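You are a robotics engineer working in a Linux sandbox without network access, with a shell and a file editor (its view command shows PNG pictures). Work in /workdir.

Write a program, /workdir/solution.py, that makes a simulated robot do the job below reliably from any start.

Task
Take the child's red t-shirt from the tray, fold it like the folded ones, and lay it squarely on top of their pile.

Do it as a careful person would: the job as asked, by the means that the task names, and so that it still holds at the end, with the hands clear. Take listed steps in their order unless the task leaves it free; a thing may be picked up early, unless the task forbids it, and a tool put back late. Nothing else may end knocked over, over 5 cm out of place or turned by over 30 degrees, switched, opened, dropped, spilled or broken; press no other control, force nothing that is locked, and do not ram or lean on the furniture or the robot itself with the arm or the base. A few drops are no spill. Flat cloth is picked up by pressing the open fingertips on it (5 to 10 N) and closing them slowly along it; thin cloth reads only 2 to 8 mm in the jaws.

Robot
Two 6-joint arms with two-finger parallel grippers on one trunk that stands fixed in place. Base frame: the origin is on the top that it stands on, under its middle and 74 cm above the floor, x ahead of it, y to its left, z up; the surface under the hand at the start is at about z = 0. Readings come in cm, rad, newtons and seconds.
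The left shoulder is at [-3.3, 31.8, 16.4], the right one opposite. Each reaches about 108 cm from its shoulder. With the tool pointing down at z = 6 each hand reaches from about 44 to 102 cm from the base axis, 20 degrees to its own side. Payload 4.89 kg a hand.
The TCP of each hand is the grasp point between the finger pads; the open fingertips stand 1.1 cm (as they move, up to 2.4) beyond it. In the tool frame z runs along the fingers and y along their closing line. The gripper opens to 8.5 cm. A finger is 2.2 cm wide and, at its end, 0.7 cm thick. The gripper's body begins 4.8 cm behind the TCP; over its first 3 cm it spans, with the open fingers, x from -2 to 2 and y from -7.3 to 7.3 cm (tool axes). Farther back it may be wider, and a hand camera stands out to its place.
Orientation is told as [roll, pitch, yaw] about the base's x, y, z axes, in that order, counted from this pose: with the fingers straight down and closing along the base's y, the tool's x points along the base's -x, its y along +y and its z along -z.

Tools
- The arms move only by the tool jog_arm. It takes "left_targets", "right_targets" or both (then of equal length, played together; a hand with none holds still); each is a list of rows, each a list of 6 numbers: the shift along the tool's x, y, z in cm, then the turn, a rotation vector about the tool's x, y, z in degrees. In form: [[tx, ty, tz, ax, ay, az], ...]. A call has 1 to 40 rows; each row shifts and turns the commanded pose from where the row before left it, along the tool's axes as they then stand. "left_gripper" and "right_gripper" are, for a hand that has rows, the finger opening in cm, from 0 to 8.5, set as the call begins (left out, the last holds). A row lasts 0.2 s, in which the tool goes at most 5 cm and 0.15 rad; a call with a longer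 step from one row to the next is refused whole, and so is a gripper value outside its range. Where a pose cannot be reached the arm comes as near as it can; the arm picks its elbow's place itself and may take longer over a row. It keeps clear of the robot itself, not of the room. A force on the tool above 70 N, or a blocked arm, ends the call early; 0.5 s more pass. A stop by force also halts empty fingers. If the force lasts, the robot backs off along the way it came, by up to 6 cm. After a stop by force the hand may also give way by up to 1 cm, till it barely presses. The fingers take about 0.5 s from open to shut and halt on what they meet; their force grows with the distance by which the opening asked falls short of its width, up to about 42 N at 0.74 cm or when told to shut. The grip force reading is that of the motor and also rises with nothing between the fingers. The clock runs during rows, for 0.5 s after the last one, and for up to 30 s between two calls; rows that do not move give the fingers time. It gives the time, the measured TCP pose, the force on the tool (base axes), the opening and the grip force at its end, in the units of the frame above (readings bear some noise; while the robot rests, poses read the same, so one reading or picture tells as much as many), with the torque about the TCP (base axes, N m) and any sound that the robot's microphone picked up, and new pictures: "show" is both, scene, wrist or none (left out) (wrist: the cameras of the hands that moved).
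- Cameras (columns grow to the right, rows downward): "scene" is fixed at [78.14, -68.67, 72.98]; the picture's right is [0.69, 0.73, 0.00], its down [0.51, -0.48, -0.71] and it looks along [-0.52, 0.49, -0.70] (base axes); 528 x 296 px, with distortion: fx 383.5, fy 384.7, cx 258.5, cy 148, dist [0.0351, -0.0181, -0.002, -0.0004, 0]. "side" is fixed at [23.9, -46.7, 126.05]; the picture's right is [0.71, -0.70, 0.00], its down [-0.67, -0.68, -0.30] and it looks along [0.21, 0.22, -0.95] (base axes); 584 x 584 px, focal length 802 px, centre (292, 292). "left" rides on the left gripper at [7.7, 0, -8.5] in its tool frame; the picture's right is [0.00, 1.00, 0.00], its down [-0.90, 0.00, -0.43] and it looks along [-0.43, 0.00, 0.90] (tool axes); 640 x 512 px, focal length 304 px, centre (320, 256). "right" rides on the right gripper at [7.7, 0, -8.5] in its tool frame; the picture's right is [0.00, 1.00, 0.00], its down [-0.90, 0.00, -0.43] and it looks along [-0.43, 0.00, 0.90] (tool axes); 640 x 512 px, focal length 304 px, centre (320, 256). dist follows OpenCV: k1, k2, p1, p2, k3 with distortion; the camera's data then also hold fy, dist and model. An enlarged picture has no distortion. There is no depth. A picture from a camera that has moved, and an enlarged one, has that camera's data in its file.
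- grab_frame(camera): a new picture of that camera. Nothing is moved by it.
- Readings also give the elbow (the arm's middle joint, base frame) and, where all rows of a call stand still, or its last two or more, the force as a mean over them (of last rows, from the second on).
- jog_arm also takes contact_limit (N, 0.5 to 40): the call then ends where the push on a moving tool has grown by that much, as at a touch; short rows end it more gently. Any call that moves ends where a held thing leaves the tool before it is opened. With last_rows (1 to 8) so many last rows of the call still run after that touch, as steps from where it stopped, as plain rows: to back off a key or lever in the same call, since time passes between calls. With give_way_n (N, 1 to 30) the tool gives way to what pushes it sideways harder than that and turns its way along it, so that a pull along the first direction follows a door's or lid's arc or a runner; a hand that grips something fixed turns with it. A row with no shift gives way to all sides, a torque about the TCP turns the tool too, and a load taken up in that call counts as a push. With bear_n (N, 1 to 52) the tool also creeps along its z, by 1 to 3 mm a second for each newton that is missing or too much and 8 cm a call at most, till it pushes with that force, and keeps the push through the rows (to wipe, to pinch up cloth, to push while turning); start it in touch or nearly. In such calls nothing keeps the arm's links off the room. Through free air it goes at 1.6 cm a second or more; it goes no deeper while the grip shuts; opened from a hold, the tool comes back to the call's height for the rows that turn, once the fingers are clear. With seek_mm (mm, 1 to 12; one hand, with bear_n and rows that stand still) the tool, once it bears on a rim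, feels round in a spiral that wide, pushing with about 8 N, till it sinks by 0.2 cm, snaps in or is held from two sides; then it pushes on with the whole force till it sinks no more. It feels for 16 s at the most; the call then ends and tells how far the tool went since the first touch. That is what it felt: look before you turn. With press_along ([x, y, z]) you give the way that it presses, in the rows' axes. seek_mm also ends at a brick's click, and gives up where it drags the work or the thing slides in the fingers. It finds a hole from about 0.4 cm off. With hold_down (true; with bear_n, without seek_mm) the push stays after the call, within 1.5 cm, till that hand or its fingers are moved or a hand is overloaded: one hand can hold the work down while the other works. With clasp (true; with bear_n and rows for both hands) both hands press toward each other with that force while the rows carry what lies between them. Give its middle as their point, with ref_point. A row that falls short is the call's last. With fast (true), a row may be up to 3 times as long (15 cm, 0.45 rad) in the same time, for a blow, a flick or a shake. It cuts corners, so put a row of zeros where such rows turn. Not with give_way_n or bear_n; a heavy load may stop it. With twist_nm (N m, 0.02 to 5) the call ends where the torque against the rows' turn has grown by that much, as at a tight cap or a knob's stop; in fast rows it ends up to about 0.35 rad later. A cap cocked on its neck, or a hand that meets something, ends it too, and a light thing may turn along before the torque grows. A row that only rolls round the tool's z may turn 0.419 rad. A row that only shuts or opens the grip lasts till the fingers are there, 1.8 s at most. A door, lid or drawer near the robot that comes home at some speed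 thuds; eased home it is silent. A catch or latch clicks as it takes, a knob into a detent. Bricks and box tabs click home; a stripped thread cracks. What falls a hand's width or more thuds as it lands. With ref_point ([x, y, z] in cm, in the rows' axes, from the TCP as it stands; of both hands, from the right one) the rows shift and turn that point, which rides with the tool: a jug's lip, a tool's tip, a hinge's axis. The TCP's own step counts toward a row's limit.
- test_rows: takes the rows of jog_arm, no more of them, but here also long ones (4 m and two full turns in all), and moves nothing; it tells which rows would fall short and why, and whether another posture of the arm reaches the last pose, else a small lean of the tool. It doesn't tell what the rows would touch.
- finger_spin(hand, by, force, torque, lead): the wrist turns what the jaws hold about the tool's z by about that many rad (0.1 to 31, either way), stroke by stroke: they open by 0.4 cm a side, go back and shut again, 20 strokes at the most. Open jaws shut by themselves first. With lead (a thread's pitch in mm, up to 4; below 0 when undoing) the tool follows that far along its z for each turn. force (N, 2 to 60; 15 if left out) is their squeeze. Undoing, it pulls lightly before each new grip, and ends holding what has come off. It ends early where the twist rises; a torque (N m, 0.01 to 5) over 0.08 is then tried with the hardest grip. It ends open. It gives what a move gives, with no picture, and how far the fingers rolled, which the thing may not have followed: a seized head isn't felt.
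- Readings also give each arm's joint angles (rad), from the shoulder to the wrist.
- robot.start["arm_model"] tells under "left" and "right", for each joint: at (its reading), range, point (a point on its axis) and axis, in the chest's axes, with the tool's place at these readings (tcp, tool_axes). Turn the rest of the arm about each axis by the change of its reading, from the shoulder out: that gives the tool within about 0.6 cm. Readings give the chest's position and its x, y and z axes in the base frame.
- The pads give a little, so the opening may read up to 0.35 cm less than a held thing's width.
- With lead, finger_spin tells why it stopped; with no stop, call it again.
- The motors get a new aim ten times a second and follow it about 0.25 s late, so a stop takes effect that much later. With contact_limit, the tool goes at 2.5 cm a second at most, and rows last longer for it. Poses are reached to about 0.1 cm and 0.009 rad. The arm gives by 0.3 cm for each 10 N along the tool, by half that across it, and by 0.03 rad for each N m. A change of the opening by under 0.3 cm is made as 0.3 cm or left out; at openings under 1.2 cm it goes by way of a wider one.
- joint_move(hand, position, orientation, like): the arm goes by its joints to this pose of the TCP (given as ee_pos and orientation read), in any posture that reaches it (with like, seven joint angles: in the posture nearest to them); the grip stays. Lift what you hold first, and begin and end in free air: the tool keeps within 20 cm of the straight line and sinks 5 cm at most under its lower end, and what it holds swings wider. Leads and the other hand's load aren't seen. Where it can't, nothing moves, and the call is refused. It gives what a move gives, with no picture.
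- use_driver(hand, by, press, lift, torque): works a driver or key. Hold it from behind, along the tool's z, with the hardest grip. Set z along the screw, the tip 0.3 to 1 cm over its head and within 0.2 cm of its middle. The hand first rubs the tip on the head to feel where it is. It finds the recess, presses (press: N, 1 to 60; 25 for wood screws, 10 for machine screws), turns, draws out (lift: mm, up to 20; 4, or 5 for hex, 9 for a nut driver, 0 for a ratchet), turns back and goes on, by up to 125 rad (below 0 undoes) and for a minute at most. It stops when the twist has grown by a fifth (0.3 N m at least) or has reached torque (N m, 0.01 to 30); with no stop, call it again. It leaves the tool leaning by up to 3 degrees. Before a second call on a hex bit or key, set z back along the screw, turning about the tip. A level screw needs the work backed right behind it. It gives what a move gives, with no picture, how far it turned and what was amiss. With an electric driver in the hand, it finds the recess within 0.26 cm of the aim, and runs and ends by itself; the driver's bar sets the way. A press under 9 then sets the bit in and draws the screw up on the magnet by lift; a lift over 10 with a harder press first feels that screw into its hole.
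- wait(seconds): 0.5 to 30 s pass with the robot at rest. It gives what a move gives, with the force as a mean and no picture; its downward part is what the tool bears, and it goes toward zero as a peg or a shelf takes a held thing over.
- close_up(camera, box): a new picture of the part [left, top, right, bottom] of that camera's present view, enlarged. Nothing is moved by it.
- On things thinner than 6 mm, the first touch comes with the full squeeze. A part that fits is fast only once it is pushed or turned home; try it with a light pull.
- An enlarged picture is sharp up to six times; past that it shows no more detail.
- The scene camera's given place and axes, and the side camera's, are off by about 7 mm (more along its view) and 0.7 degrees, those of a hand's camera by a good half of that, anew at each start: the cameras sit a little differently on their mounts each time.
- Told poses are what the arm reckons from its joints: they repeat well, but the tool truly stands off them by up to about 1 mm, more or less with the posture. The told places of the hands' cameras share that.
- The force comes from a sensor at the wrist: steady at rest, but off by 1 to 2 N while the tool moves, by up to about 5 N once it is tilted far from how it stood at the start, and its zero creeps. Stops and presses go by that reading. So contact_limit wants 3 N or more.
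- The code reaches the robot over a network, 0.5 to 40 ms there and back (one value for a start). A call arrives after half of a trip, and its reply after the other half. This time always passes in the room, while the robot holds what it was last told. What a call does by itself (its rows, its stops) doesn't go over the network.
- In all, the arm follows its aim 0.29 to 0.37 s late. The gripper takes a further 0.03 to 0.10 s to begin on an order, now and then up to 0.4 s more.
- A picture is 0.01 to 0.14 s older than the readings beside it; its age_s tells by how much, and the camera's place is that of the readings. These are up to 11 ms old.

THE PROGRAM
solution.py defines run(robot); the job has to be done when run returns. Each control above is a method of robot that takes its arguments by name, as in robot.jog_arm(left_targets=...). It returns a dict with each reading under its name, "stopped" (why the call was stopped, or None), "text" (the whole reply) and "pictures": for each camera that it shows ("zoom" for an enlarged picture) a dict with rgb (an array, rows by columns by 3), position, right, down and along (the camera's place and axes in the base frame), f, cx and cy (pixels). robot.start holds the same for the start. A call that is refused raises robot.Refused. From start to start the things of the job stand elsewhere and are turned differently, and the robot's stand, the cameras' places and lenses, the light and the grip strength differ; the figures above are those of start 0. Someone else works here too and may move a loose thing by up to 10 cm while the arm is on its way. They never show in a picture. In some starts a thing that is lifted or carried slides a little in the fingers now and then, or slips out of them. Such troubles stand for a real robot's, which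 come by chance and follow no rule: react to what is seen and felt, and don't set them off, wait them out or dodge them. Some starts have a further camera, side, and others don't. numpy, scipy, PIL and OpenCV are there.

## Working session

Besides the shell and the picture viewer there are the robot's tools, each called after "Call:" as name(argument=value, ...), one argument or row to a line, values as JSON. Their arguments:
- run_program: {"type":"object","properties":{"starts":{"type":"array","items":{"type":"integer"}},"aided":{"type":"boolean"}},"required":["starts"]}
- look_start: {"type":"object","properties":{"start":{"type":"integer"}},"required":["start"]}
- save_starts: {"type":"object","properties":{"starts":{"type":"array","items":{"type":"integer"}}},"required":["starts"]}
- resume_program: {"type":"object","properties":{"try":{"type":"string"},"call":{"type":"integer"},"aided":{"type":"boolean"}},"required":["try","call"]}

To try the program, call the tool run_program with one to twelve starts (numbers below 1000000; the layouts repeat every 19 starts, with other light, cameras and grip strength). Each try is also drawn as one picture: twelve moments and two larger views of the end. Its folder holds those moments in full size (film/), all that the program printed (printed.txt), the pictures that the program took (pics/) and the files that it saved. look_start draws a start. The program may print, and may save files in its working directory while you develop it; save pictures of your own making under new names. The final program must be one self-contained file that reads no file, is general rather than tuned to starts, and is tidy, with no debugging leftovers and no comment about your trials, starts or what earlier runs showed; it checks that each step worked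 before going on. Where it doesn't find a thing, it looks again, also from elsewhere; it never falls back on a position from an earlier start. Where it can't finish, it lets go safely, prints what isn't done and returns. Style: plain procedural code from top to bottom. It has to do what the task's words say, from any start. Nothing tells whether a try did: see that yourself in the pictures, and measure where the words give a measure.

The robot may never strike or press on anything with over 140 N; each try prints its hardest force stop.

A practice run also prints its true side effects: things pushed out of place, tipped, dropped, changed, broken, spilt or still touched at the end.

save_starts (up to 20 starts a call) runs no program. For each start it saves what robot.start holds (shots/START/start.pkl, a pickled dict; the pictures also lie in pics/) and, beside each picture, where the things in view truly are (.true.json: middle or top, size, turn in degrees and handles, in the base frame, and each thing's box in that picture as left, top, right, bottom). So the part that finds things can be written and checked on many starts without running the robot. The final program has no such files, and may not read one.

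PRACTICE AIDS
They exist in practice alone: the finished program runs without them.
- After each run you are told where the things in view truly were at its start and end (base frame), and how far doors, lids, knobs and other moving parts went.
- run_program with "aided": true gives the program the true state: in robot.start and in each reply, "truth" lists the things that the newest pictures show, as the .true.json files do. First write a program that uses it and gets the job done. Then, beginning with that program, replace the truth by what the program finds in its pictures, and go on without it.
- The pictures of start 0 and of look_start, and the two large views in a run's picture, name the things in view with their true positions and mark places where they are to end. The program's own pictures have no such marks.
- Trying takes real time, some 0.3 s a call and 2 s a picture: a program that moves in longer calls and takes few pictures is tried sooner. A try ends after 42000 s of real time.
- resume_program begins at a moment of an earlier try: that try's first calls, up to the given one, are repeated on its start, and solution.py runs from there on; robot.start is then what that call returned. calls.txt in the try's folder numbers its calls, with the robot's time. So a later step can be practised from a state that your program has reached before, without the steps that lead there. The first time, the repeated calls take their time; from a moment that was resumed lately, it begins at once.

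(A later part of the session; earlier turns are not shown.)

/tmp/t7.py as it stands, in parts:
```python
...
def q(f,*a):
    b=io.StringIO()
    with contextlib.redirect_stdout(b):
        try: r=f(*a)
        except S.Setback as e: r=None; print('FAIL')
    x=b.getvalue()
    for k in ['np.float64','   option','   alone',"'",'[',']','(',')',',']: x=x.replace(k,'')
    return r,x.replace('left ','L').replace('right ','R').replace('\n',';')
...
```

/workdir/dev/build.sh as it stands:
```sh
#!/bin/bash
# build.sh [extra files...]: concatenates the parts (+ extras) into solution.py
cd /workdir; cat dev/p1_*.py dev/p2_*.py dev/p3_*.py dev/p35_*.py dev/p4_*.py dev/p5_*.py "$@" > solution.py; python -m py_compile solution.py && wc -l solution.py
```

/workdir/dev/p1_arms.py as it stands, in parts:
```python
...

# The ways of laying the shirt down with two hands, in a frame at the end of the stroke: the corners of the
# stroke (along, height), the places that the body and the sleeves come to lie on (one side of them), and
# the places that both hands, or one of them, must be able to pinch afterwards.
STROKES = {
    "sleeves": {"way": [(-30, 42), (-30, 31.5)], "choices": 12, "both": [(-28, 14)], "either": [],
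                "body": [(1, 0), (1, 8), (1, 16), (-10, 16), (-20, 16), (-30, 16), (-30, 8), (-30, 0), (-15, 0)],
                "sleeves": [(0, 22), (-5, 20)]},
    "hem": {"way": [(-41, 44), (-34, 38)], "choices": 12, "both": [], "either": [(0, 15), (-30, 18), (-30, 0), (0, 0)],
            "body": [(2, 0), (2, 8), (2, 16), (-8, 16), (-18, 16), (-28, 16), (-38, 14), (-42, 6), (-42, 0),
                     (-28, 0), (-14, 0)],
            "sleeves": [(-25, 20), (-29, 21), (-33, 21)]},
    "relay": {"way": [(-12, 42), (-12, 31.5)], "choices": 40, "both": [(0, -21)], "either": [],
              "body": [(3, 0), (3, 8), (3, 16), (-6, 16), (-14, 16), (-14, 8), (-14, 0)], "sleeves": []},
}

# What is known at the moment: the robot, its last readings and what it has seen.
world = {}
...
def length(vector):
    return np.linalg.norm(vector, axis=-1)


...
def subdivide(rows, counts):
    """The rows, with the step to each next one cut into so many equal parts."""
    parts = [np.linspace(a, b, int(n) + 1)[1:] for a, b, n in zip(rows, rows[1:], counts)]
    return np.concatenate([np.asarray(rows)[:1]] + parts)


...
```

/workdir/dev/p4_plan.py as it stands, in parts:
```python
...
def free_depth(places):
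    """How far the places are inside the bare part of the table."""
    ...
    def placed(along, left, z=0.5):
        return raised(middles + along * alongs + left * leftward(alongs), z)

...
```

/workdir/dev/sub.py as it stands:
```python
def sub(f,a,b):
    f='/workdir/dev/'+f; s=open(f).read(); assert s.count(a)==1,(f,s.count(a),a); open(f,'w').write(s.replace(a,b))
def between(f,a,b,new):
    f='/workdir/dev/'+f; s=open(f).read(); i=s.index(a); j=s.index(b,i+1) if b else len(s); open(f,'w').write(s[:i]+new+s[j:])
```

```bash
cd /workdir; cat dev/p35_shirt.py dev/p4_plan.py
```

```text
# ---------------------------------------------------------------- finding the shirt

def find_shirt(view, z):
    """The shirt's cells, its outline and which of the outline is in sight; None if it is not there."""
    seed = find_patch([view], 1, z)
    if seed is None:
        return None
    places = square(seed, 48, 0.25)
    red, light = sample(view, "hue", places, z) > RED, sample(view, "light", places, z)
    depth = depth_in(world["table"], places)
    red &= (depth > 0) | (depth > -5) & (light > np.median(light[red & (depth > 0)]) - 0.5)
    labels, _ = ndimage.label(ndimage.binary_opening(red, iterations=2))
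    mask = ndimage.binary_fill_holes(labels == 1 + np.bincount(labels.ravel(), minlength=2)[1:].argmax())
    if not mask.any():
        return None
    cells, outline = places[mask], places[mask & ~ndimage.binary_erosion(mask)]
    clear = shown(view, outline + unit(outline - cells.mean(0)), z)
    return {"cells": cells, "outline": outline, "clear": clear, "places": places, "mask": mask, "z": z,
            "area": mask.sum() * 0.25 ** 2, "hand": view["hand"]}


def shirt_box(shirt):
    """The rectangle that the shirt fills best."""
    return fit_box(shirt["places"][::2, ::2], 2.0 * shirt["mask"][::2, ::2] - 1, shirt["cells"].mean(0), 0.5)


def extreme(places, toward):
    return places[(places @ toward).argmax()]


def tip_of(shirt, toward, radius=2.5):
    """The middle of the cloth that lies farthest out in a direction."""
    reach = shirt["cells"] @ toward
    end = extreme(shirt["cells"], toward)
    return shirt["cells"][(reach > reach.max() - radius) & (length(shirt["cells"] - end) < 3 * radius)].mean(0)


def far_ends(shirt, across=None):
    """The shirt's two ends in about this direction, or else in that of its greatest length."""
    if across is None:
        directions = direction(np.radians(np.arange(180)))
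        across = directions[np.ptp(shirt["outline"] @ directions.T, axis=0).argmax()]
    for _ in range(3):
        ends = np.array([tip_of(shirt, across), tip_of(shirt, -across)])
        across = unit(ends[0] - ends[1])
    return ends


def hem_corners(shirt, down):
    """Places just inside the two corners that lie in this direction, the left one first."""
    return np.array([extreme(shirt["outline"], down + 0.6 * out) - 1.8 * down - 1.2 * out
                     for out in (leftward(down), -leftward(down))])


def find_body(shirt):
    """The frame of a shirt that is spread out, from its collar toward its hem; None if it is not spread out."""
    box = shirt_box(shirt)
    box = turned(box, box["axes"][box["size"].argmax()])
    if np.abs(box["size"] - BODY + (2.5, 0)).max() > 6:
        return None
    v, u = to_frame(box, shirt["cells"]).T
    box = turned(box, -box["along"] * np.sign(v[np.abs(u) > box["size"][1] / 2].sum() or 1))
    v = to_frame(box, shirt["outline"])[:, 0]
    return frame(from_frame(box, (v.min(), 0)), box["along"], (np.ptp(v), box["size"][1]))


def lies_flat(shirt, body):
    """Whether the body has its full size and its corners, and both sleeves show."""
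    v, u = to_frame(body, shirt["outline"]).T
    out = np.abs(u) - body["size"][1] / 2
    sleeves = [out[(side * u > 0) & (v < 20)].max(initial=0) for side in (1, -1)]
    corners = [(out + v - body["size"][0])[side * u > 0].max() for side in (1, -1)]
    print("   flat?", body["size"].round(1), np.round(sleeves, 1), np.round(corners, 1), np.abs(out[(v > 22) & (v < body["size"][0] - 5)]).max().round(1), shirt["area"])  # DEV
    return (np.all(np.abs(body["size"] - BODY) < 2.5) and min(sleeves) > 2 and min(corners) > -3.5
            and np.abs(out[(v > 22) & (v < body["size"][0] - 5)]).max() < 2)


def shows_front(shirt, body):
    """Whether the deep neckline of the shirt's front is to be seen below the collar."""
    view = take_picture(shirt["hand"], raised(from_frame(body, (7, 0)), 0.5))
    grid = square(np.array([7.0, 0.0]), 7, 0.2)
    lines = seams(view, from_frame(body, grid + 0.1 * grid[..., 1:] ** 2 * (-1, 0)), 0.5)[:, 20:-20].mean(1)
    v = grid[:, 0, 0]
    print("   neck", (1000 * lines[::2]).astype(int).tolist())  # DEV
    return lines[(v > 4.5) & (v < 9)].max() > 1.6 * lines[v > 9.5].max()


def track(body, known, outline):
    """The frame, moved so that the known places in it lie on the outline again."""
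    tree = cKDTree(outline)
    for _ in range(40):
        placed = from_frame(body, known)
        distances, nearest = tree.query(placed)
        good = distances <= np.percentile(distances, 85)
        old, new = placed[good], outline[nearest[good]]
        turn = np.angle(np.vdot((old - old.mean(0)) @ (1, 1j), (new - new.mean(0)) @ (1, 1j)))
        middle = from_frame(frame(new.mean(0), direction(turn)), body["middle"] - old.mean(0))
        body = frame(middle, direction(heading(body["along"]) + turn), body["size"])
    return body


# ---------------------------------------------------------------- planning

def map_reach(hand):
    """What it costs the hand, in leaning and crowding, to have its fingertips at each place and level."""
    tips = np.stack([raised(square(0, REACH_HALF, REACH_CELL), z) for z in REACH_LEVELS], 2)
    costs = np.full(tips.shape[:-1], 60.0)
    for notches, bearing in [(0, 0)] + list(itertools.product(range(1, 6), np.arange(12) * np.pi / 6)):
        axes = leaning(bearing, 0, notches * NOTCH, 0)
        lean_cost = np.where(tips[..., 2] < 5, 2 if notches < 3 else 4, 0.5) * notches ** 2
        q = joints_for(hand, tips - FINGERTIP * axes[:, 2], axes) * [1, 1, 1, 1, 1, 0]
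        open_cells = np.isfinite(q).all(-1) & (lean_cost < costs)
        cost = lean_cost[open_cells] + crowding(clearance(hand, q[open_cells], PARKED))
        costs[open_cells] = np.minimum(costs[open_cells], cost)
    return costs


def reach_cost(hand, tips):
    cells = (tips - [-REACH_HALF, -REACH_HALF, REACH_LEVELS[0]]) / [REACH_CELL, REACH_CELL, np.diff(REACH_LEVELS)[0]]
    return ndimage.map_coordinates(world["reach"][hand], np.moveaxis(cells, -1, 0), order=1, mode="nearest")


def level_line(first, second):
    """The line between two places on the table, as a capsule."""
    first, second = np.broadcast_arrays(raised(first[..., None, :2], 0), raised(second[..., None, :2], 0.01))
    return first, second, np.zeros(1)


def tangle_cost(left, right):
    """What it costs that the arms come near each other, or cross, with the hands at these places."""
    return 0.08 * np.clip(20 - gap(level_line(SHOULDER["left"], left), level_line(SHOULDER["right"], right)), 0, None) ** 2


def snag_cost(first, second, margin=8):
    """What it costs that cloth hanging between two places comes near the mast or an arm's foot."""
    feet = np.array([[0, 0, 0], *(SHOULDER[hand] * [1, 1, 0] for hand in HANDS)])
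    room = gap(level_line(first, second), (feet, feet - [[9, 0, 0], [1, 0, 0], [1, 0, 0]], np.array([2, 8, 8])))
    return 0.1 * np.clip(margin - room, 0, None) ** 2 + 100 * (room < 0)


def free_depth(places):
    """How far the places are inside the bare part of the table."""
    depths = [depth_in(world["table"], places), -depth_in(world["pile"], places) - BOARD_MARGIN, length(places) - 7]
    depths += [length(places - SHOULDER[hand][:2]) - 9 for hand in HANDS]
    if world["tray"]:
        depths.append(-depth_in(world["tray"], places))
    return np.min(depths, 0)


def stroke_lines(kind, span, sense):
    """The ways of the two hands' fingertips through a stroke. Sense 1 has the left hand on the stroke's left."""
    corners = np.insert(STROKES[kind]["way"] + [(-1.5, 2), (0, 1)], 1, 1, axis=1)
    line = subdivide(corners, np.ceil(length(np.diff(corners, axis=0)) / 4.5))
    return np.array([line * [1, side * span / 2, 1] for side in (sense, -sense)])


def best_sites(kind, span, sense):
    """Frames in which a stroke could end, each with its cost, the best first."""
    stroke, lines = STROKES[kind], stroke_lines(kind, span, sense)
    middles = square(0, REACH_HALF, 2.0).reshape(-1, 2)
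    middles = middles[free_depth(middles) > 0]
    alongs = np.tile(direction(np.radians(np.arange(0, 360, 5))), (len(middles), 1))
    middles, cost = middles.repeat(72, 0), np.zeros(len(alongs))

    def placed(along, left, z=0.5):
        return raised(middles + along * alongs + left * leftward(alongs), z)

    for (along, left), side in itertools.product(stroke["body"], (1, -1)):
        depth = free_depth(placed(along, side * left)[:, :2])
        cost += 0.04 * np.clip(5 - depth, 0, None) ** 2 + 2 * np.clip(1 - depth, 0, None) ** 2
        middles, alongs, cost = middles[cost < 60], alongs[cost < 60], cost[cost < 60]
    for left, right in np.moveaxis(lines, 1, 0)[::-3]:
        left, right = placed(*left), placed(*right)
        cost += 0.5 * (reach_cost("left", left) + reach_cost("right", right) + snag_cost(left, right))
        cost += tangle_cost(left, right)
        middles, alongs, cost = middles[cost < 60], alongs[cost < 60], cost[cost < 60]
    for (along, left), side in itertools.product(stroke["sleeves"], (1, -1)):
        cost += 0.2 * np.clip(3 - free_depth(placed(along, side * left)[:, :2]), 0, None) ** 2
    for (along, left), side in itertools.product(stroke["either"], (1, -1)):
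        cost += np.minimum(*(reach_cost(hand, placed(along, side * left)) for hand in HANDS))
    for along, left in stroke["both"]:
        left, right = placed(along, sense * left), placed(along, -sense * left)
        cost += reach_cost("left", left) + reach_cost("right", right) + tangle_cost(left, right)
        cost += sum(0.5 * np.clip(4 - free_depth(grip[:, :2]), 0, None) ** 2 for grip in (left, right))
    sites = []
    while len(sites) < stroke["choices"] and cost.size and cost.min() < 80:
        best = cost.argmin()
        sites.append((cost[best], frame(middles[best], alongs[best])))
        cost[length(middles - middles[best]) + 25 * length(alongs - alongs[best]) < 7] = np.inf
    return sites


def arcs(hand, start, end, count):
    """The hand's best curved ways between two places of its fingertips, with their costs."""
    share = np.linspace(0, 1, count)[:, None]
    bends = square(0, 42, 7).reshape(-1, 1, 2)
    ways = (1 - share) * start[:2] + share * end[:2] + 2 * share * (1 - share) * bends
    ways = raised(ways, np.interp(np.arange(count), [0, min(7, count - 1)], [start[2], end[2]]))
    costs = 0.4 * reach_cost(hand, ways).sum(1) + 0.002 * length(bends[:, 0]) ** 2
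    best = np.argsort(costs)[:20]
    return ways[best], costs[best]


def carry_route(starts, ends, span):
    """The ways of both hands that carry the shirt between them, and their cost."""
    count = max(int(length(ends - starts).max() / 3.8) + 3, 8)
    (left, left_cost), (right, right_cost) = (arcs(*task, count) for task in zip(HANDS, starts, ends))
    left, right = np.broadcast_arrays(left[:, None], right)
    costs = snag_cost(left, right) + 0.3 * tangle_cost(left, right) + np.clip(length(left - right) - span, 0, None) ** 2
    costs = costs.sum(-1) + left_cost[:, None] + right_cost
    best = np.unravel_index(costs.argmin(), costs.shape)
    return np.array([left[best], right[best]]), costs[best] + 0.1 * count


def postures(hand, tips, closings, aheads, stiffness):
    """The joint angles and their costs for every orientation of the tool at every place of a path.

    The orientations are a grid: jaws this way round or that, and notches of leaning across and along
    the closing line and of twist. Each place has a stiffness against each of the three kinds of notch.
    """
    flip, side, ahead, twist = np.meshgrid([1, -1], np.arange(-5, 6), np.arange(-5, 6), np.arange(-6, 7), indexing="ij")
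    for tip, closing, wanted, stiff in zip(tips, closings, aheads, stiffness):
        axes = leaning(closing + (flip < 0) * np.pi, side * NOTCH, flip * wanted + ahead * NOTCH, twist * NOTCH)
        q = joints_for(hand, tip - FINGERTIP * axes[..., 2], axes)
        cost = stiff[0] * side ** 2.0 + stiff[1] * ahead ** 2 + stiff[2] * twist ** 2
        usable = (cost < 30) & (np.abs(q[..., 5]) < 2.85) & np.isfinite(q).all(-1)
        cost[usable] += crowding(clearance(hand, q[usable]))
        yield q, np.where(usable & (cost < 100), cost, np.inf)


def cheapest_way(hand, grid, other_way):
    """The cheapest sequence of postures in which the orientation changes by a notch at most, and its cost."""
    totals, toll = [], 0.3
    for (q, cost), other_q in zip(grid, other_way):
        before = totals[-1] if totals else np.zeros(cost.shape)
        for axis in (1, 2, 3):
            before = np.minimum(before, ndimage.minimum_filter1d(before, 3, axis, mode="nearest") + toll)
        total = before + cost
        usable = np.isfinite(total)
        if not usable.any():
            return np.inf, None
        if other_q is not None:
            arm = pick(links(hand, q[usable]), slice(2, None))
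            total[usable] += crowding(gap(arm, links(OTHER[hand], other_q)) - KEEP_OFF)
        totals.append(total)
    cells = np.moveaxis(np.indices(totals[0].shape), 0, -1)
    tolls, way = 0, []
    for total, (q, _) in zip(totals[::-1], grid[::-1]):
        cell = np.unravel_index((total + tolls).argmin(), total.shape)
        way.insert(0, q[cell])
        steps = np.abs(cells - cell)
        tolls = np.where((steps.max(-1) > 1) | (steps[..., 0] > 0), np.inf, toll * steps.sum(-1))
    return totals[-1].min(), np.array(way)


def plan(paths):
    """The cost and the joint angles for the hands along their paths; None if there are none. An idle arm is parked."""
    grids = {hand: list(postures(hand, *path)) for hand, path in paths.items()}
    ways = {hand: itertools.repeat(None if hand in paths else PARKED) for hand in HANDS}
    costs = {}
    for hand in list(paths) * len(paths):
        costs[hand], ways[hand] = cheapest_way(hand, grids[hand], ways[OTHER[hand]])
        if ways[hand] is None:
            return np.inf, None
    for hand in paths:
        other_way = ways[OTHER[hand]] if OTHER[hand] in paths else PARKED
        if clearance(hand, ways[hand], other_way).min() < 0 or np.abs(np.diff(ways[hand], axis=0)).max() > 1.2:
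            return np.inf, None
    return sum(costs.values()), {hand: ways[hand] for hand in paths}


def stiffness_along(count, air, end):
    """Stiff at the pinch, where both fingertips must touch, and as given in the air and at the end."""
    stiffness = np.tile(np.array(air, float), (count, 1))
    stiffness[:PINCH + 2] = [0.3, 0.5, 0.3]
    stiffness[PINCH - 1:PINCH + 1] = [3.5, 99, 4]
    stiffness[-3:] = end
    return stiffness


def pass_options(kind, grips, span, sites, side=0):
    """The ways of both hands' fingertips from the grips through a stroke, with cost and site, the best first.

    The first grip is to end on the stroke's left (side 1), on its right (-1) or on either (0).
    """
    heights = APPROACH + (4.5, 9, 13.5)
    lifts = np.array([raised(np.tile(grip, (len(heights), 1)), heights) for grip in grips])
    options = []
    for sense, order in [(sense, order) for sense in sites for order in (1, -1) if side in (0, sense * order)]:
        starts, lines = lifts[::order], stroke_lines(kind, span, sense)
        pinch_cost = tangle_cost(*starts[:, 0]) + sum(reach_cost(*task)[PINCH] for task in zip(HANDS, starts))
        for cost, site in sites[sense] if pinch_cost < 60 else ():
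            strokes = raised(from_frame(site, lines[..., :2]), lines[..., 2])
            route, route_cost = carry_route(starts[:, -1], strokes[:, 0], span)
            if pinch_cost + route_cost < 80:
                tips = np.concatenate([starts, route[:, 1:-1], strokes], 1)
                options.append((cost + pinch_cost + route_cost, tips, dict(site, kind=kind, side=sense * order, order=order)))
    return sorted(options, key=lambda option: option[0])


def best_pass(kind, options):
    """The cost, the joint angles and the site of the option that the arms can best follow; else None."""
    best = None
    for rough_cost, tips, site in options:
        if best and best[0] < rough_cost + 3:
            break
        count = tips.shape[1]
        closings = np.unwrap(heading(tips[0] - tips[1])) + (0 if kind == "hem" else np.pi / 2)
        stiffness = stiffness_along(count, [0.08, 0.08, 0.02], [0.4, 0.4, 0.6 if kind == "hem" else 0.03])
        cost, ways = plan({hand: (way, closings, np.zeros(count), stiffness) for hand, way in zip(HANDS, tips)})
        print("   option", round(rough_cost, 1), site["kind"], site["side"] * site["order"], site["middle"], round(np.degrees(heading(site["along"]))), "dp", round(cost, 1))  # DEV
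        cost = rough_cost + 0.5 * cost + (0.4 * folding_cost(site) if ways and kind == "hem" else 0)
        if ways and (not best or cost < best[0]):
            best = cost, ways, site
    return best


def plan_pass(kind, grips, span, side):
    """Joint angles for both hands to pinch the grips, carry the shirt and lay it down, and the site.

    Where the mast stands between the shirt and all good sites, the plan is for a relay instead: the
    shirt is put down where the hands can take hold of it anew and go on.
    """
    sites = {sense: best_sites(kind, span, sense) for sense in (1, -1)}
    best = best_pass(kind, pass_options(kind, grips, span, sites, side)[:10])
    if best:
        return best[1:]
    relays = []
    for option in pass_options("relay", grips, span, {sense: best_sites("relay", span, sense) for sense in (1, -1)}):
        ends = option[1][::option[2]["order"], -1, :2]
        onward = pass_options(kind, ends, span, {sense: sites[sense][:2] for sense in sites}, side)
        relays += [(option[0] + onward[0][0], option, onward[:2])] if onward else []
    for rough_cost, option, onward in sorted(relays, key=lambda relay: relay[0])[:12]:
        second = (not best or best[0] > rough_cost + 6) and best_pass(kind, onward)
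        first = second and best_pass(kind, [option])
        if first and (not best or first[0] + second[0] < best[0]):
            best = first[0] + second[0], *first[1:]
    if not best:
        raise Setback("the hands have no way to spread the shirt from where it lies")
    return best[1:]


def plan_alone(paths):
    """The cost and the joint angles for the hand and the path that suit best; the hand that is out is preferred."""
    choices = [(np.inf, None)]
    for hand, path in itertools.product(HANDS, paths):
        path = path(hand)
        if reach_cost(hand, path[0]).max() < 55:
            cost, ways = plan({hand: path})
            choices.append((cost + 3 * np.allclose(joints(hand), PARKED, atol=0.05), ways))
    return min(choices, key=lambda choice: choice[0])


def plan_fold(grip, goal, end_height):
    """Joint angles for one hand to pinch the grip and take it over to the goal in an arch, leaning back."""
    reach = length(goal - grip)
    angles = np.linspace(0, np.pi, max(8, int(reach / 3)))[1:]
    shares = (1 - np.cos(angles)) / 2
    arch = raised(grip + shares[:, None] * (goal - grip), 0.3 + (end_height - 0.3) * shares + 0.41 * reach * np.sin(angles))
    tips = np.concatenate([raised(np.tile(grip, (PINCH + 1, 1)), APPROACH), arch])
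    aheads = np.r_[np.zeros(PINCH + 1), -np.radians(35) * angles / np.pi]
    path = tips, np.full(len(tips), heading(goal - grip)), aheads, stiffness_along(len(tips), [0.6, 0.2, 1.5], [1, 0.5, 3])
    return plan_alone([lambda hand: path])


def lay_line(pile):
    """The way of the fingertips that lays a hanging bundle on the pile, collar first, and the tool's lean."""
    corners = np.array([(-20, 24, 0), (-18.5, 20, 0), (-3, 4.5, -0.17), (0, 2, -0.35)])
    back, height, lean = subdivide(corners, [1, 5, 1]).T
    along = back + pile["size"][0] / 2 - BUNDLE_LEAD
    return raised(from_frame(pile, np.outer(along, [1, 0])), PILE_HEIGHT + height), lean


def plan_carry(bundle, pile):
    """Joint angles for one hand to pinch the bundle's fold, let it hang, turn it and lay it on the pile."""
    lay, lean = lay_line(pile)
    peel = np.array([(0, z + 0.8) for z in APPROACH] + [(2.5, 5), (5, 9), (8.5, 13), (12, 17), (14, 21), (15, 25),
                                                        (15, lay[0, 2])])
    lift = raised(from_frame(bundle, np.outer(bundle["size"][0] / 2 - BUNDLE_INSET - peel[:, 0], [1, 0])), peel[:, 1])
    first = heading(-bundle["along"])
    shortest = wrap(heading(pile["along"]) - first)

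    def path(hand, turn):
        count = int(max(length(lay[0] - lift[-1]) / 3.8, abs(turn) / 0.2)) + 3
        ways, costs = arcs(hand, lift[-1], lay[0], count)
        route = ways[(costs + snag_cost(ways, ways, 14).sum(1)).argmin()]
        tips = np.concatenate([lift, route[1:-1], lay])
        closings = first + turn * np.clip((np.arange(len(tips)) - len(lift) + 1) / (count - 1), 0, 1)
        stiffness = stiffness_along(len(tips), [0.4, 0.15, 0.1], [1.5, 0.3, 99])
        stiffness[-len(lay):, 2] = 99
        return tips, closings, np.r_[np.zeros(len(tips) - len(lay)), lean], stiffness

    return plan_alone([functools.partial(path, turn=turn) for turn in (shortest, shortest - np.copysign(2 * np.pi, shortest))])


def folding_cost(site):
    """What the folds and the carry to the pile cost over the usual, if the shirt's hem is laid down at this site."""
    moves = [[(v, side * u), (v, side * (18 - u))] for v, u in ((-30, 20), (-1, 15)) for side in (1, -1)]
    costs = [plan_fold(*from_frame(site, move), 1.5)[0] for move in moves + [[(0, 0), (-34, 0)]]]
    costs.append(plan_carry(frame(from_frame(site, (-30, 0)), site["along"], (24, 18)), world["pile"])[0])
    print("      folding", np.round(costs, 1))  # DEV
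    return np.clip(np.array(costs) - 5, 0, 150).sum()
```

```bash
cd /workdir; cat dev/p5_steps.py dev/x_log.py
```

```text
# ---------------------------------------------------------------- seeing where things are

def survey():
    """Look round for the table, first ahead and then behind. Gives the places of the shirt and the pile."""
    views = [look(disc(np.array([42, -32]), 34))]
    for middle in np.array([(42, 32), (-36, 36), (-30, -10), (-36, -45), (70, 0)]):
        views.append(look(disc(middle, 34)))
        world["table"] = find_table(views)
        red, yellow = find_patch(views, 1, 2), find_patch(views, -1, PILE_HEIGHT)
        if yellow is None and "pile" in world:
            yellow = world["pile"]["middle"]
        if red is not None and yellow is not None and (len(views) > 3 or min(red[0], yellow[0]) > 10):
            return red, yellow
    raise Setback("the shirt or the pile is not to be found")


def see_pile(seed):
    """Note where the pile is now."""
    eyes = []
    for _ in range(3):
        view = look(disc(seed, 20), eyes)
        pile = find_pile(view)
        if pile:
            world["pile"] = pile
            return
        eyes.append(view["eye"])
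        seed = find_patch([view], -1, PILE_HEIGHT)
        seed = survey()[1] if seed is None else seed
    raise Setback("the pile is not to be seen as a whole")


def see_shirt(places, z=0.5):
    """The shirt, which should lie about these places. It is looked at from elsewhere till all of it shows."""
    eyes, best = [], None
    for _ in range(4):
        view = look(places, eyes)
        shirt = find_shirt(view, z)
        if shirt is None:
            places = disc(survey()[0], 25)
            continue
        if best is None or shirt["clear"].mean() > best["clear"].mean():
            best = dict(shirt, view=view)
        if best["clear"].mean() > 0.98 - 0.05 * len(eyes):
            return best
        eyes.append(view["eye"])
        places = surroundings(shirt, 4)
    raise Setback("the shirt is not to be seen as a whole")


def surroundings(shirt, margin):
    """Some places round the shirt, and its middle."""
    ring = [extreme(shirt["outline"], out) + margin * out for out in direction(np.arange(20) * np.pi / 10)]
    return np.array(ring + [shirt["cells"].mean(0)])


def unmoved(hand, shirt):
    """Whether the hand's camera shows the shirt where it was."""
    now = find_shirt(take_picture(hand), shirt["z"])
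    if now is None or now["clear"].sum() < 20:
        return False
    print("   hover", hand, np.percentile(cKDTree(shirt["outline"]).query(now["outline"][now["clear"]])[0], [50, 75, 90]).round(1))  # DEV
    return np.percentile(cKDTree(shirt["outline"]).query(now["outline"][now["clear"]])[0], 75) < 2.0


# ---------------------------------------------------------------- handling cloth

def opening(hand):
    return world["reading"][hand + "_opening"]


def holding(hands):
    return all(opening(hand) > 0.05 for hand in hands)


def let_go(hands, grip):
    """Open the jaws this far and draw the hands back from the cloth."""
    stay(hands, 1, grip)
    paths = {}
    for hand in hands:
        tcp, axes = pose(hand)
        drifts = square(0, 6, 2.0).reshape(-1, 2)
        goals = tcp + 3 * UP - 8 * axes[:, 2] + raised(drifts, 0) if tcp[2] < 25 else tcp + raised(drifts, 0)
        ways = joints_for(hand, tcp + np.linspace(0.25, 1, 4)[:, None, None] * (goals - tcp), axes)
        costs = crowding(clearance(hand, ways, joints(OTHER[hand]))).sum(0) + 0.5 * length(drifts) ** 2
        paths[hand] = [(goals[costs.argmin()], axes)]
    follow(paths, 3)


def pinch(ways, shirt, grip, force=6):
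    """Bring the hands down at the start of their ways and pinch up the cloth. Tells whether all of them hold it."""
    starts = {hand: ways[hand][0] if hand in ways else PARKED for hand in sorted(HANDS, key=ways.__contains__)}
    for hand in list(starts) * 2:
        travel(hand, starts[hand])
    if any(np.abs(joints(hand) - start).max() > 0.1 for hand, start in starts.items()):
        raise Setback("the arms are in each other's way")
    if not any(unmoved(hand, shirt) for hand in ways):
        print("The shirt is not where it was.")
        return False
    follow(poses(ways, slice(1, PINCH)), 4.2, grip)
    for hand, path in poses(ways, slice(PINCH, PINCH + 1)).items():
        follow({hand: path}, contact_limit=5)
    stay(ways, 2, bear_n=force)
    stay(ways, 1, 0, bear_n=force)
    print("   pinch", [(hand, opening(hand), np.round(pose(hand)[0], 1).tolist(), round(np.degrees(np.arccos(-pose(hand)[1][2, 2])))) for hand in ways])  # DEV
    if holding(ways):
        return True
    print("The pinch missed the cloth.")
    let_go(ways, grip)
    return False


def haul(paths, step):
    """Move hands that hold cloth. If it leaves one of them, they go on, so that the rest of it is put down."""
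    for _ in paths:
        try:
            return follow(paths, step)
        except Setback:
            if "left the tool" not in (world["reading"]["stopped"] or ""):
                raise
            print("The cloth slipped from a hand.")
            offsets = sum(length(np.array([tcp for tcp, _ in path]) - pose(hand)[0]) for hand, path in paths.items())
            paths = {hand: path[min(offsets.argmin() + 1, len(path) - 1):] for hand, path in paths.items()}
    return follow(paths, step)


def haul_apart(ways, step):
    """Haul the shirt with both hands, which part by degrees and no farther than the cloth between them lets them."""
    (left, left_axes), (right, right_axes) = (tool_pose(hand, ways[hand][PINCH + 1:]) for hand in HANDS)
    apart = left - right + FINGERTIP * (left_axes - right_axes)[..., 2]
    allowed, first = length(apart[0]), 0
    while first < len(apart):
        pull = np.subtract(world["reading"]["right_force"], world["reading"]["left_force"]) / 2
        taut = first > 0 and dot(pull, unit(apart[first - 1])) > 9
        print("   apart", round(allowed, 1), dot(pull, unit(apart[first - 1])).round(1))  # DEV
        allowed += -2.5 if taut else 3.5
        wider = np.flatnonzero(length(apart[first:]) > allowed)
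        part = slice(first, len(apart) if taut or not wider.size else first + wider[0] + 1)
        excess = unit(apart) * np.clip(length(apart) - allowed, 0, None)[:, None] / 2
        haul({"left": list(zip(left - excess, left_axes))[part],
              "right": list(zip(right + excess, right_axes))[part]}, step)
        first = part.stop


# ---------------------------------------------------------------- the job

def make_pass(shirt, kind, grips, side=0):
    """Take the shirt up by two places and lay it down in a stroke. Gives it anew, and the site if all went well."""
    span = length(grips[0] - grips[1]) + 1 if kind == "hem" else SLEEVE_SPAN
    ways, site = plan_pass(kind, grips, span, side)
    print("pass", kind, side, grips.round(1).tolist(), site["kind"], site["side"] * site["order"], site["middle"], round(np.degrees(heading(site["along"]))))  # DEV
    if not pinch(ways, shirt, 4):
        return see_shirt(surroundings(shirt, 6), shirt["z"]), None
    haul_apart(ways, 4.6)
    held = holding(HANDS)
    let_go(HANDS, 3)
    covered = np.array(STROKES[site["kind"]]["body"] + STROKES[site["kind"]]["sleeves"] + [(0, span / 2 + 2)])
    return see_shirt(from_frame(site, np.r_[covered, covered * (1, -1)])), dict(site, held=held)


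def spread_shirt(shirt):
    """Lay the shirt flat on its face. Gives the shirt and the frame of its body."""
    last, hem_passes = None, 0
    for _ in range(9):
        body = find_body(shirt)
        flat = body and lies_flat(shirt, body)
        if flat and not shows_front(shirt, body):
            return shirt, body
        if body and hem_passes < 4:
            move = "hem", hem_corners(shirt, body["along"]), -1 if shows_front(shirt, body) else 1
        elif last and last["held"] and last["kind"] == "sleeves":
            move = "hem", hem_corners(shirt, -last["along"])
        else:
            move = "sleeves", far_ends(shirt, leftward(last["along"]) if last and last["held"] else None)
        shirt, site = make_pass(shirt, *move)
        last = site or last
        hem_passes = hem_passes + 1 if move[0] == "hem" else 0
    raise Setback("the shirt would not lie flat")


def fold(shirt, grip, goal, width, end_height, allowance=0.0):
    """Pinch the shirt at the grip with jaws this wide and lay that place on the goal.

    A thick pinch has used up cloth, so the way is shortened by the allowance for each cm in the jaws.
    """
    cost, ways = plan_fold(grip, goal, end_height)
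    if ways is None:
        raise Setback("neither hand has a way for the next fold")
    print("fold", grip.round(1), goal.round(1), list(ways), round(cost, 1))  # DEV
    if pinch(ways, shirt, width):
        (hand, path), = poses(ways, slice(PINCH + 1, None)).items()
        extra = allowance * (0.28 - min(opening(hand), 0.5)) * unit(goal - grip)
        haul({hand: [(tcp + raised(extra * share, 0), axes)
                     for (tcp, axes), share in zip(path, np.linspace(0, 1, len(path)))]}, 3)
        let_go(ways, 2.5)


def side_grip(outline, side, part):
    """The place just inside a sleeve's end or a corner of the hem, in the frame of the body."""
    outline = outline[side * outline[:, 1] > 0]
    if part == "hem":
        v = extreme(outline, (1, side))[0] - 2.5
        return np.array([v, outline[np.abs(outline[:, 0] - v) < 0.5, 1].mean() - 0.9 * side])
    outline = outline[outline[:, 0] < 21]
    end = extreme(outline, (0, side))
    return end + 1.8 * unit(outline[length(outline - end) < 4.5].mean(0) - end)


def fold_sides(shirt, body):
    """Fold each side in, its sleeve first, to the width of the pile. Gives the shirt and the frame of its body."""
    half = world["pile"]["size"][1] / 2
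    flat = to_frame(body, shirt["outline"])
    for side, part in itertools.product((1, -1), ("sleeve", "hem")):
        crease = half - 0.2 if part == "hem" else half - 0.15 - 0.35 * side
        v, u = side_grip(flat, side, part)
        goal = (v - 1.5 * (part == "hem"), 2 * side * crease - u)
        for _ in range(3):
            outline = to_frame(body, shirt["outline"])
            grip = side_grip(outline, side, part)
            fold(shirt, *from_frame(body, [grip, goal]), 4, *((1.2,) if part == "hem" else (1.8, 13)))
            shirt = see_shirt(surroundings(shirt, 2))
            body = track(body, outline[side * outline[:, 1] < 3], shirt["outline"])
            v, u = to_frame(body, shirt["outline"]).T
            print("   sides", side, part, widths(body, shirt))  # DEV
            if (side * u[v > 30 if part == "hem" else v < 18]).max() < half + 2.5:
                break
        else:
            raise Setback(f"a {part} would not stay folded in")
    return shirt, body


def fold_hem_up(shirt):
    """Fold the strip to the length of the pile. Gives the shirt and its box, which points from collar to fold."""
    strip = shirt["box"]
    crease = world["pile"]["size"][0] + 1.5
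    for _ in range(3):
        v, u = to_frame(strip, shirt["outline"]).T
        grip = v[(np.abs(u) < 3) & (v > 0)].mean() - 2.3
        fold(shirt, *from_frame(strip, [(grip, 0), (2 * (v.min() + crease) - grip, 0)]), 6.5, 2.4)
        shirt = see_shirt(surroundings(shirt, 2), 1.2)
        strip = shirt["box"] = turned(shirt_box(shirt), strip["along"])
        print("   cross", strip["size"], widths(strip, shirt))  # DEV
        if strip["size"][0] < crease + 3:
            return shirt
        if strip["size"][0] < BODY[0] - 6:
            break
    raise Setback("the hem would not stay folded up")


def put_on_pile(shirt):
    """Turn the bundle over onto the pile."""
    for _ in range(3):
        see_pile(world["pile"]["middle"])
        pile = world["pile"]
        cost, ways = plan_carry(shirt["box"], pile)
        if ways is None:
            cost, ways = plan_carry(shirt["box"], turned(pile, -pile["along"]))
        if ways is None:
            raise Setback("neither hand has a way to the pile")
        print("carry", pile["middle"].round(1), pile["size"], round(np.degrees(heading(pile["along"])), 1), list(ways), round(cost, 1))  # DEV
        if pinch(ways, shirt, 8.3):
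            first_lay = 1 - len(lay_line(pile)[0])
            haul(poses(ways, slice(PINCH + 1, first_lay)), 2.5)
            take_picture(*ways)  # DEV
            haul(poses(ways, slice(first_lay, None)), 2.5)
            let_go(ways, 3.5)
            return
        along = shirt["box"]["along"]
        shirt = see_shirt(surroundings(shirt, 6), 1.2)
        shirt["box"] = turned(shirt_box(shirt), along)
    raise Setback("the bundle could not be pinched")


def run(robot):
    dev_start(robot)  # DEV
    world.update(robot=robot, reading=robot.start, reach={hand: map_reach(hand) for hand in HANDS})
    red, yellow = survey()
    see_pile(yellow)
    shirt = see_shirt(disc(red, 20), 1.0)
    world["tray"] = find_tray(shirt["view"], shirt["cells"].mean(0))
    shirt, body = spread_shirt(shirt)
    shirt, body = fold_sides(shirt, body)
    shirt["box"] = turned(shirt_box(shirt), body["along"])
    shirt = fold_hem_up(shirt)
    put_on_pile(shirt)
    shirt = see_shirt(disc(world["pile"]["middle"], 20), PILE_HEIGHT + 1)
    print("   result", widths(world["pile"], shirt))  # DEV
    take_picture(shirt["hand"], raised(world["pile"]["middle"], 6))  # DEV


def widths(F, shirt):
    q = to_frame(F, shirt["outline"]); lo, hi = q[:, 0].min(), q[:, 0].max(); o = []
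    for v in lo + (hi - lo) * np.array([.1, .25, .4, .55, .7, .85, .95]):
        k = abs(q[:, 0] - v) < .4
        if k.any(): o.append('%.1f/%.1f' % (q[k, 1].min(), q[k, 1].max()))
    return ' '.join(o) + ' v %.1f %.1f' % (lo, hi)


def dev_start(robot):
    import builtins, time, pickle
    log = open('log.txt', 'w', buffering=1); t0 = time.time()
    def say(*a):
        builtins.print('%5.1f %4d' % (world.get("reading", {}).get("time_s", 0), time.time() - t0), *a, file=log)
        if not str(a[0]).startswith((' ', 'pass', 'fold', 'carry')): builtins.print(*a)
    G = globals(); G['print'] = say
    real_take, real_jog, views = take_picture, jog, []
    def take(*a):
        v = real_take(*a); views.append({k: v[k] for k in ('eye', 'axes', 'lens', 'hand', 'q', 'other_q')})
        pickle.dump(dict(views=views, **{k: world.get(k) for k in ('table', 'tray', 'pile')}), open('state.pkl', 'wb'))
        return v
    def jog2(rows, grip=None, **o):
        s = real_jog(rows, grip, **o)
        if s and 'contact_limit' not in o: say('   STOP', s)
        return s
    G['take_picture'], G['jog'] = take, jog2
```

```bash
cd /workdir; cat /tmp/t6.py; echo ------; cat /tmp/t7.py; echo ------; cat dev/plan_view.py; echo -----; cat dev/sub.py; echo ----; cat dev/show.py; nproc
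```

```text
import os
from t7 import *
SH=np.array([(2.4,16),(-25.5,16),(-25,20),(-31,22),(-37.5,15),(-41.6,6)]); SH=np.r_[SH,(SH*[1,-1])[::-1]]
SL=np.array([(1,23),(-10,16),(-30,15)]); SL=np.r_[SL,(SL*[1,-1])[::-1]]
def site(r): s=r[1]; return f"{s['kind']} {s['side']*s['order']} {s['middle']} {np.degrees(S.heading(s['along'])):.0f}"
def draw(lay,sites):
    im=np.full((330,330,3),255,'u1'); c=S.world['table']['middle']*[1,.4]
    px=lambda P:(165-2.1*(np.array(P)-c)[...,::-1]).astype('i4')
    box=lambda b,m=0:S.from_frame(b,np.array([(1,1),(1,-1),(-1,-1),(-1,1)])*(b['size']/2+m))
    for P,col in[(box(S.world['table']),(0,0,0)),(box(S.world['tray']),(128,128,128)),(box(S.world['pile']),(0,180,220)),(box(S.world['pile'],2.6),(0,180,220))]+sites: cv2.polylines(im,[px(P)],True,col,1,cv2.LINE_AA)
    for p,r in(((6,42),7.6),((6,-42),7.6),((0,0),5.4)): cv2.circle(im,tuple(map(int,px(p))),int(r*2.1),(0,0,0))
    cv2.imwrite(f'/tmp/site{lay:02}.png',label(im,lay))
for lay in map(int,sys.argv[1:]):
    if not os.path.exists(f'/workdir/shots/{lay}/start.pkl'): print('no',lay); continue
    m=setup(lay); t0=time.time(); P=[]
    t=truth(lay)['wash tray']; F=S.frame(t['centre'][:2],S.direction(np.radians(t['yaw']-97)))
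    r,x=q(S.plan_pass,'sleeves',S.from_frame(F,[(-6,8),(6.6,-6.9)]),42,1); o=[lay,r and site(r)]
    if r and r[1]['kind']=='relay': r,x=q(S.plan_pass,'sleeves',S.from_frame(r[1],[(0,21),(0,-21)])[::r[1]['side']],42,1); o+=[r and site(r)]
    if r:
        P+=[(S.from_frame(r[1],SL),(255,128,0))]
        t1=time.time(); r,x=q(S.plan_pass,'hem',S.from_frame(r[1],[(-28,-13.5),(-28,13.5)]),28,1); o+=[r and site(r),r and q(S.folding_cost,r[1])[1][14:],round(time.time()-t1)]
    if r: P+=[(S.from_frame(r[1],SH),(0,0,255))]
    print(*o,sep=' | ',flush=True); draw(lay,P)
------
import sys,time,io,contextlib; sys.path.insert(0,'/workdir/dev')
from data import *
from mock import Mock
W=pickle.load(open('/workdir/dev/worlds.pkl','rb')); reach=pickle.load(open('/workdir/dev/reach.pkl','rb'))
def q(f,*a):
    b=io.StringIO()
    with contextlib.redirect_stdout(b):
        try: r=f(*a)
        except S.Setback as e: r=None; print('FAIL')
    x=b.getvalue()
    for k in ['np.float64','   option','   alone',"'",'[',']','(',')',',']: x=x.replace(k,'')
    return r,x.replace('left ','L').replace('right ','R').replace('\n',';')
def folds(site):
    o=[]
    for s in(1,-1):
        for a,b,h in(((-30,20),(-30,-2),1.8),((-.7,15.3),(-2.2,3),1.2)):
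            o.append(q(S.plan_fold,S.from_frame(site,[a[0],s*a[1]]),S.from_frame(site,[b[0],s*b[1]]),h)[1])
    o.append(q(S.plan_fold,S.from_frame(site,[-.5,0]),S.from_frame(site,[-34,0]),2.4)[1])
    B=S.frame(S.from_frame(site,[-29.7,0]),site['along'],(25,18)); o.append(' carry'+q(S.plan_carry,B,S.world['pile'])[1]); return ''.join(o)
def setup(lay):
    m=Mock(S,lay); S.world.update(W[lay],reach=reach); P=S.world['pile']=dict(W[lay]['pile']); P['size']=P['size']+[1.8,.9]; P['top']=5; return m
if __name__=='__main__':
  for lay in map(int,sys.argv[1:]):
    setup(lay); first=S.frame((-46,30),S.direction(np.radians(135)))
    for c,site in S.best_sites('hem',30.5,1)[:9]:
        o=S.pass_options('hem',S.from_frame(first,[(0,15),(0,-15)]),30.5,{1:[(c,site)]})
        t=time.time(); x=q(S.best_pass,'hem',o[:1])[1]; t1=time.time()
        print(lay,x,folds(site),round(t1-t,1),round(time.time()-t1,1))
------
#!/usr/bin/env python3
# plan_view.py cols starts... : orthographic mosaic of all known pictures of a layout
import sys,cv2,numpy as np,json,glob
sys.path.insert(0,'/workdir/dev')
def proj(p,P):
    d=P-np.array(p['position']); x=d@p['right'];y=d@p['down'];z=d@p['along']
    ok=z>5; z=np.maximum(z,1)
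    return (x/z*p['f']+p['cx']).astype('f4'),(y/z*p.get('fy',p['f'])+p['cy']).astype('f4'),ok
cols=int(sys.argv[1]); ims=[]; sc=2.2
for s in sys.argv[2:]:
    xs=100-np.arange(int(215*sc))/sc; ys=110-np.arange(int(190*sc))/sc
    P=np.stack(np.broadcast_arrays(xs[:,None],ys[None,:],0.),-1)
    best=np.zeros(P.shape[:2])-1; out=np.zeros(P.shape,'u1')
    for f in glob.glob(f'shots/{s}/pics/*.png')+glob.glob(f'runs/005_start{s}/pics/*.png'):
        p=json.load(open(f[:-3]+'json')); im=cv2.imread(f); u,v,ok=proj(p,P)
        o=cv2.remap(im,u,v,cv2.INTER_LINEAR); ok&=(u>0)&(v>0)&(u<im.shape[1]-1)&(v<im.shape[0]-1)
        b,g,r=[cv2.blur(o[...,i].astype('f4'),(3,3)) for i in range(3)]
        sco=ok*(0.01+np.minimum((r-b),60)/60*1.+.3*(p['position'][2]/np.linalg.norm(P-p['position'],axis=-1)))-1*(~ok)
        m=sco>best; out[m]=o[m]; best[m]=sco[m]
    px=lambda x,y:(int((110-y)*sc),int((100-x)*sc))
    for y in (42,-42): cv2.circle(out,px(6,y),int(7.6*sc),(255,255,0),1); cv2.circle(out,px(6,y),int(25*sc),(255,255,0),1); cv2.circle(out,px(6,y),int(92*sc),(255,255,0),1)
    cv2.circle(out,px(0,0),int(5.4*sc),(255,255,0),1)
    cv2.putText(out,s,(3,18),0,.7,(0,255,0),2); ims.append(out)
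while len(ims)%cols: ims.append(0*ims[0])
cv2.imwrite('/tmp/m.png',np.vstack([np.hstack(ims[i:i+cols]) for i in range(0,len(ims),cols)]))
-----
def sub(f,a,b):
    f='/workdir/dev/'+f; s=open(f).read(); assert s.count(a)==1,(f,s.count(a),a); open(f,'w').write(s.replace(a,b))
def between(f,a,b,new):
    f='/workdir/dev/'+f; s=open(f).read(); i=s.index(a); j=s.index(b,i+1) if b else len(s); open(f,'w').write(s[:i]+new+s[j:])
----
#!/usr/bin/env python3
# show.py cols px_per_cm half run_dir... : orthophotos of all high looks at the shirt (skips the survey and hover pictures)
import sys; sys.path.insert(0,'/workdir/dev')
from data import *; from shirts import load
cols,sc,half=int(sys.argv[1]),float(sys.argv[2]),float(sys.argv[3]); ims=[]
for r in sys.argv[4:]:
    r,_,sl=r.partition(':'); r=glob.glob('/workdir/runs/'+r.replace('_','_start'))[0]; st=pickle.load(open(r+'/state.pkl','rb')); S.world['table']=st['table']
    fs=[f for f in sorted(glob.glob(r+'/pics/*.png'),key=lambda f:int(f.split('/')[-1].split('_')[0])) if '/000_' not in f]; got=[]
    for f,m in zip(fs,st['views']):
        v=dict(load(f),**{k:m[k] for k in('hand','q','other_q')})
        if v['eye'][2]<44 or 'zoom' in f: continue
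        s=S.find_shirt(v,.5)
        if not s or s['clear'].mean()<.85: continue
        c=(s['outline'].min(0)+s['outline'].max(0))/2
        if S.depth_in(st['tray'],c)>0 or abs(v['axes'][2,2])<.6: continue
        got.append(label(ortho(v,patch(c,0,half,sc),.5),r.split('start')[-1]+' '+f.split('/')[-1][:-4]+' %d,%d'%tuple(c)))
    ims+=eval('got[%s]'%sl.replace('..',':')) if sl else got
sheet(ims,cols)
2
```

```bash
cd /workdir/dev; cat > /tmp/e1.py <<'EOF'
from sub import *
between('p1_arms.py','# The ways of laying the shirt down','# What is known','''# The ways of laying the shirt down with two hands, in a frame at the end of the stroke: the corners of the
# stroke (along, height), one side of the outlines that the body and the sleeves come to lie on, and the
# places that both hands, or one of them, must be able to pinch afterwards.
STROKES = {
    "sleeves": {"way": [(-30, 42), (-30, 31.5)], "choices": 12, "both": [(-28, 14)], "either": [],
                "body": [(1, 0), (1, 16), (-30, 16), (-30, 0)], "sleeves": [(0, 22), (-5, 20)]},
    "hem": {"way": [(-41, 44), (-34, 38)], "choices": 12, "both": [], "either": [(0, 15), (-30, 18), (-30, 0), (0, 0)],
            "body": [(2.5, 0), (2.5, 16), (-37, 16), (-42, 6), (-42, 0)], "sleeves": [(-25, 20), (-29, 22), (-33, 21)]},
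    "relay": {"way": [(-12, 42), (-12, 31.5)], "choices": 40, "both": [(0, -21)], "either": [],
              "body": [(3, 0), (3, 16), (-14, 16), (-14, 0)], "sleeves": []},
}

''')
sub('p4_plan.py','''    for (along, left), side in itertools.product(stroke["body"], (1, -1)):
        depth = free_depth(placed(along, side * left)[:, :2])
        cost += 0.04 * np.clip(5 - depth, 0, None) ** 2 + 2 * np.clip(1 - depth, 0, None) ** 2
''','''    outline = subdivide(stroke["body"], np.ceil(length(np.diff(stroke["body"], axis=0)) / 4))
    inner = outline[1::3] * (1, 0.3)
    for (along, left), side in itertools.product(np.r_[outline, inner], (1, -1)):
        depth = free_depth(placed(along, side * left)[:, :2])
        cost += 0.02 * np.clip(5 - depth, 0, None) ** 2 + (4 if kind == "hem" else 1.5) * np.clip(1 - depth, 0, None) ** 2
''')
sub('p4_plan.py','''        cost += 0.2 * np.clip(3 - free_depth(placed(along, side * left)[:, :2]), 0, None) ** 2
''','''        cost += 0.3 * np.clip(3 - free_depth(placed(along, side * left)[:, :2]), 0, None) ** 2
''')
sub('p4_plan.py','np.abs(q[..., 5]) < 2.85','np.abs(q[..., 5]) < 2.7')
EOF
python /tmp/e1.py; cd /workdir; dev/build.sh dev/x_log.py; cat dev/data.py | head -30; cd /tmp; export OMP_NUM_THREADS=1; (timeout 550 python t6.py 5 18 15 8 1 0 > /tmp/a.txt 2>&1 &) ; timeout 550 python t6.py 2 3 7 13 16 6; sleep 5; cat /tmp/a.txt
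```

```text
1244 solution.py
import sys,pickle,glob,json,numpy as np,cv2
sys.path[:0]=['/workdir','/workdir/dev']
import solution as S
def views(lay):
    vs=pickle.load(open(glob.glob(f'/workdir/runs/01[45]_start{380+lay}/views.pkl')[0],'rb'))
    for v in vs:
        for k in('hue','warmth','light'): v[k]=v[k].astype('f4')
        v['lens']=(S.FOCAL,S.PICTURE_MIDDLE)
        im=rgb(v).astype('f4'); v['brown']=im[...,2]-im[...,0]
    return vs
def truth(lay):
    o={}
    for f in glob.glob(f'/workdir/shots/{lay}/pics/*.true.json')+glob.glob(f'/workdir/runs/005_start{lay}/pics/*.true.json'):
        for t in json.load(open(f))['things']:
            n=t['name']+(' low' if t['name']=='folded t-shirt' and t['centre'][2]<3 else ''); o[n]=t
    return o
def rgb(v):
    h,w,l=v['hue'],v['warmth'],v['light']; g=l-h/3; r=l+h/6+w/2; b=l+h/6-w/2
    return np.clip(np.exp(np.dstack([b,g,r]))-4,0,255).astype('u1')
def ortho(v,P,z=0):
    return cv2.remap(rgb(v),S.to_pixels(v['eye'],v['axes'],S.raised(P,z)).astype('f4'),None,cv2.INTER_CUBIC)
def patch(c,ang,half,sc):
    t=half-np.arange(int(2*half*sc))/sc; e=S.direction(ang); return c+t[:,None,None]*e+t[None,:,None]*S.leftward(e)
def sheet(ims,cols):
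    ims=list(ims)
    while len(ims)%cols: ims.append(0*ims[0])
    cv2.imwrite('/tmp/m.png',np.vstack([np.hstack(ims[i:i+cols]) for i in range(0,len(ims),cols)]))
def label(im,s): cv2.putText(im,str(s),(3,14),0,.5,(0,0,0),3); cv2.putText(im,str(s),(3,14),0,.5,(0,255,0),1); return im
2 | relay -1 [-34.  16.] -105 | sleeves -1 [-44.  26.] 125 | hem 1 [-16.   4.] -35 |  1.1  1.1  5.5 21.4  3.2  2.4; | 28
3 | relay -1 [-32.  16.] -105 | sleeves -1 [-42.  26.] 125 | hem 1 [-24.  10.] -40 | 1.1 1.1 4.5 4.6 1.6 inf; | 51
7 | relay -1 [-32.  16.] -105 | sleeves -1 [-44.  26.] 125 | hem 1 [-16.   4.] -35 |  1.1  1.1  5.5 21.4  3.2  inf; | 51
13 | relay -1 [-34.  16.] -105 | sleeves -1 [-52.  36.] 135 | hem 1 [-16.   2.] -40 |  1.1  1.1  9.8 19.3 11.1  inf; | 51
16 | relay -1 [-32.  12.] -95 | sleeves -1 [-52.  26.] 140 | hem 1 [-16.   4.] -25 |  1.1  1.1  5.5 20.5  5.7  inf; | 48
6 | relay -1 [-34.  16.] -105 | sleeves -1 [-52.  26.] 140 | hem 1 [-26.  10.] -30 | 1.1 1.1 4.5 5.  1.1 0.6; | 44
5 | sleeves 1 [ 50. -22.] -35 | hem -1 [ 24. -20.] -145 | 1.1 1.1 1.1 1.1 1.1 0.5; | 24
18 | sleeves 1 [ 46. -12.] -45 | hem 1 [48. 10.] 45 | 2.9 1.1 1.1 1.1 1.1 0.7; | 60
15 | sleeves 1 [ 54. -18.] -5 | hem -1 [16. -8.] 165 | 1.1 1.1 1.7 1.1 1.1 0. ; | 16
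8 | sleeves 1 [52.  6.] 50 | hem -1 [ 24. -22.] -140 | 1.1 1.1 1.1 1.1 1.1 0.6; | 17
1 | sleeves 1 [44.  4.] 45 | hem -1 [ 22. -24.] -135 | 1.1 1.1 2.4 1.1 1.5 0. ; | 19
0 | sleeves 1 [50. 14.] 70 | hem -1 [ 22. -26.] -120 | 1.1 1.1 1.1 1.1 2.2 0. ; | 16Traceback (most recent call last):
  File "/tmp/e1.py", line 1, in <module>
    from sub import *
ModuleNotFoundError: No module named 'sub'
```

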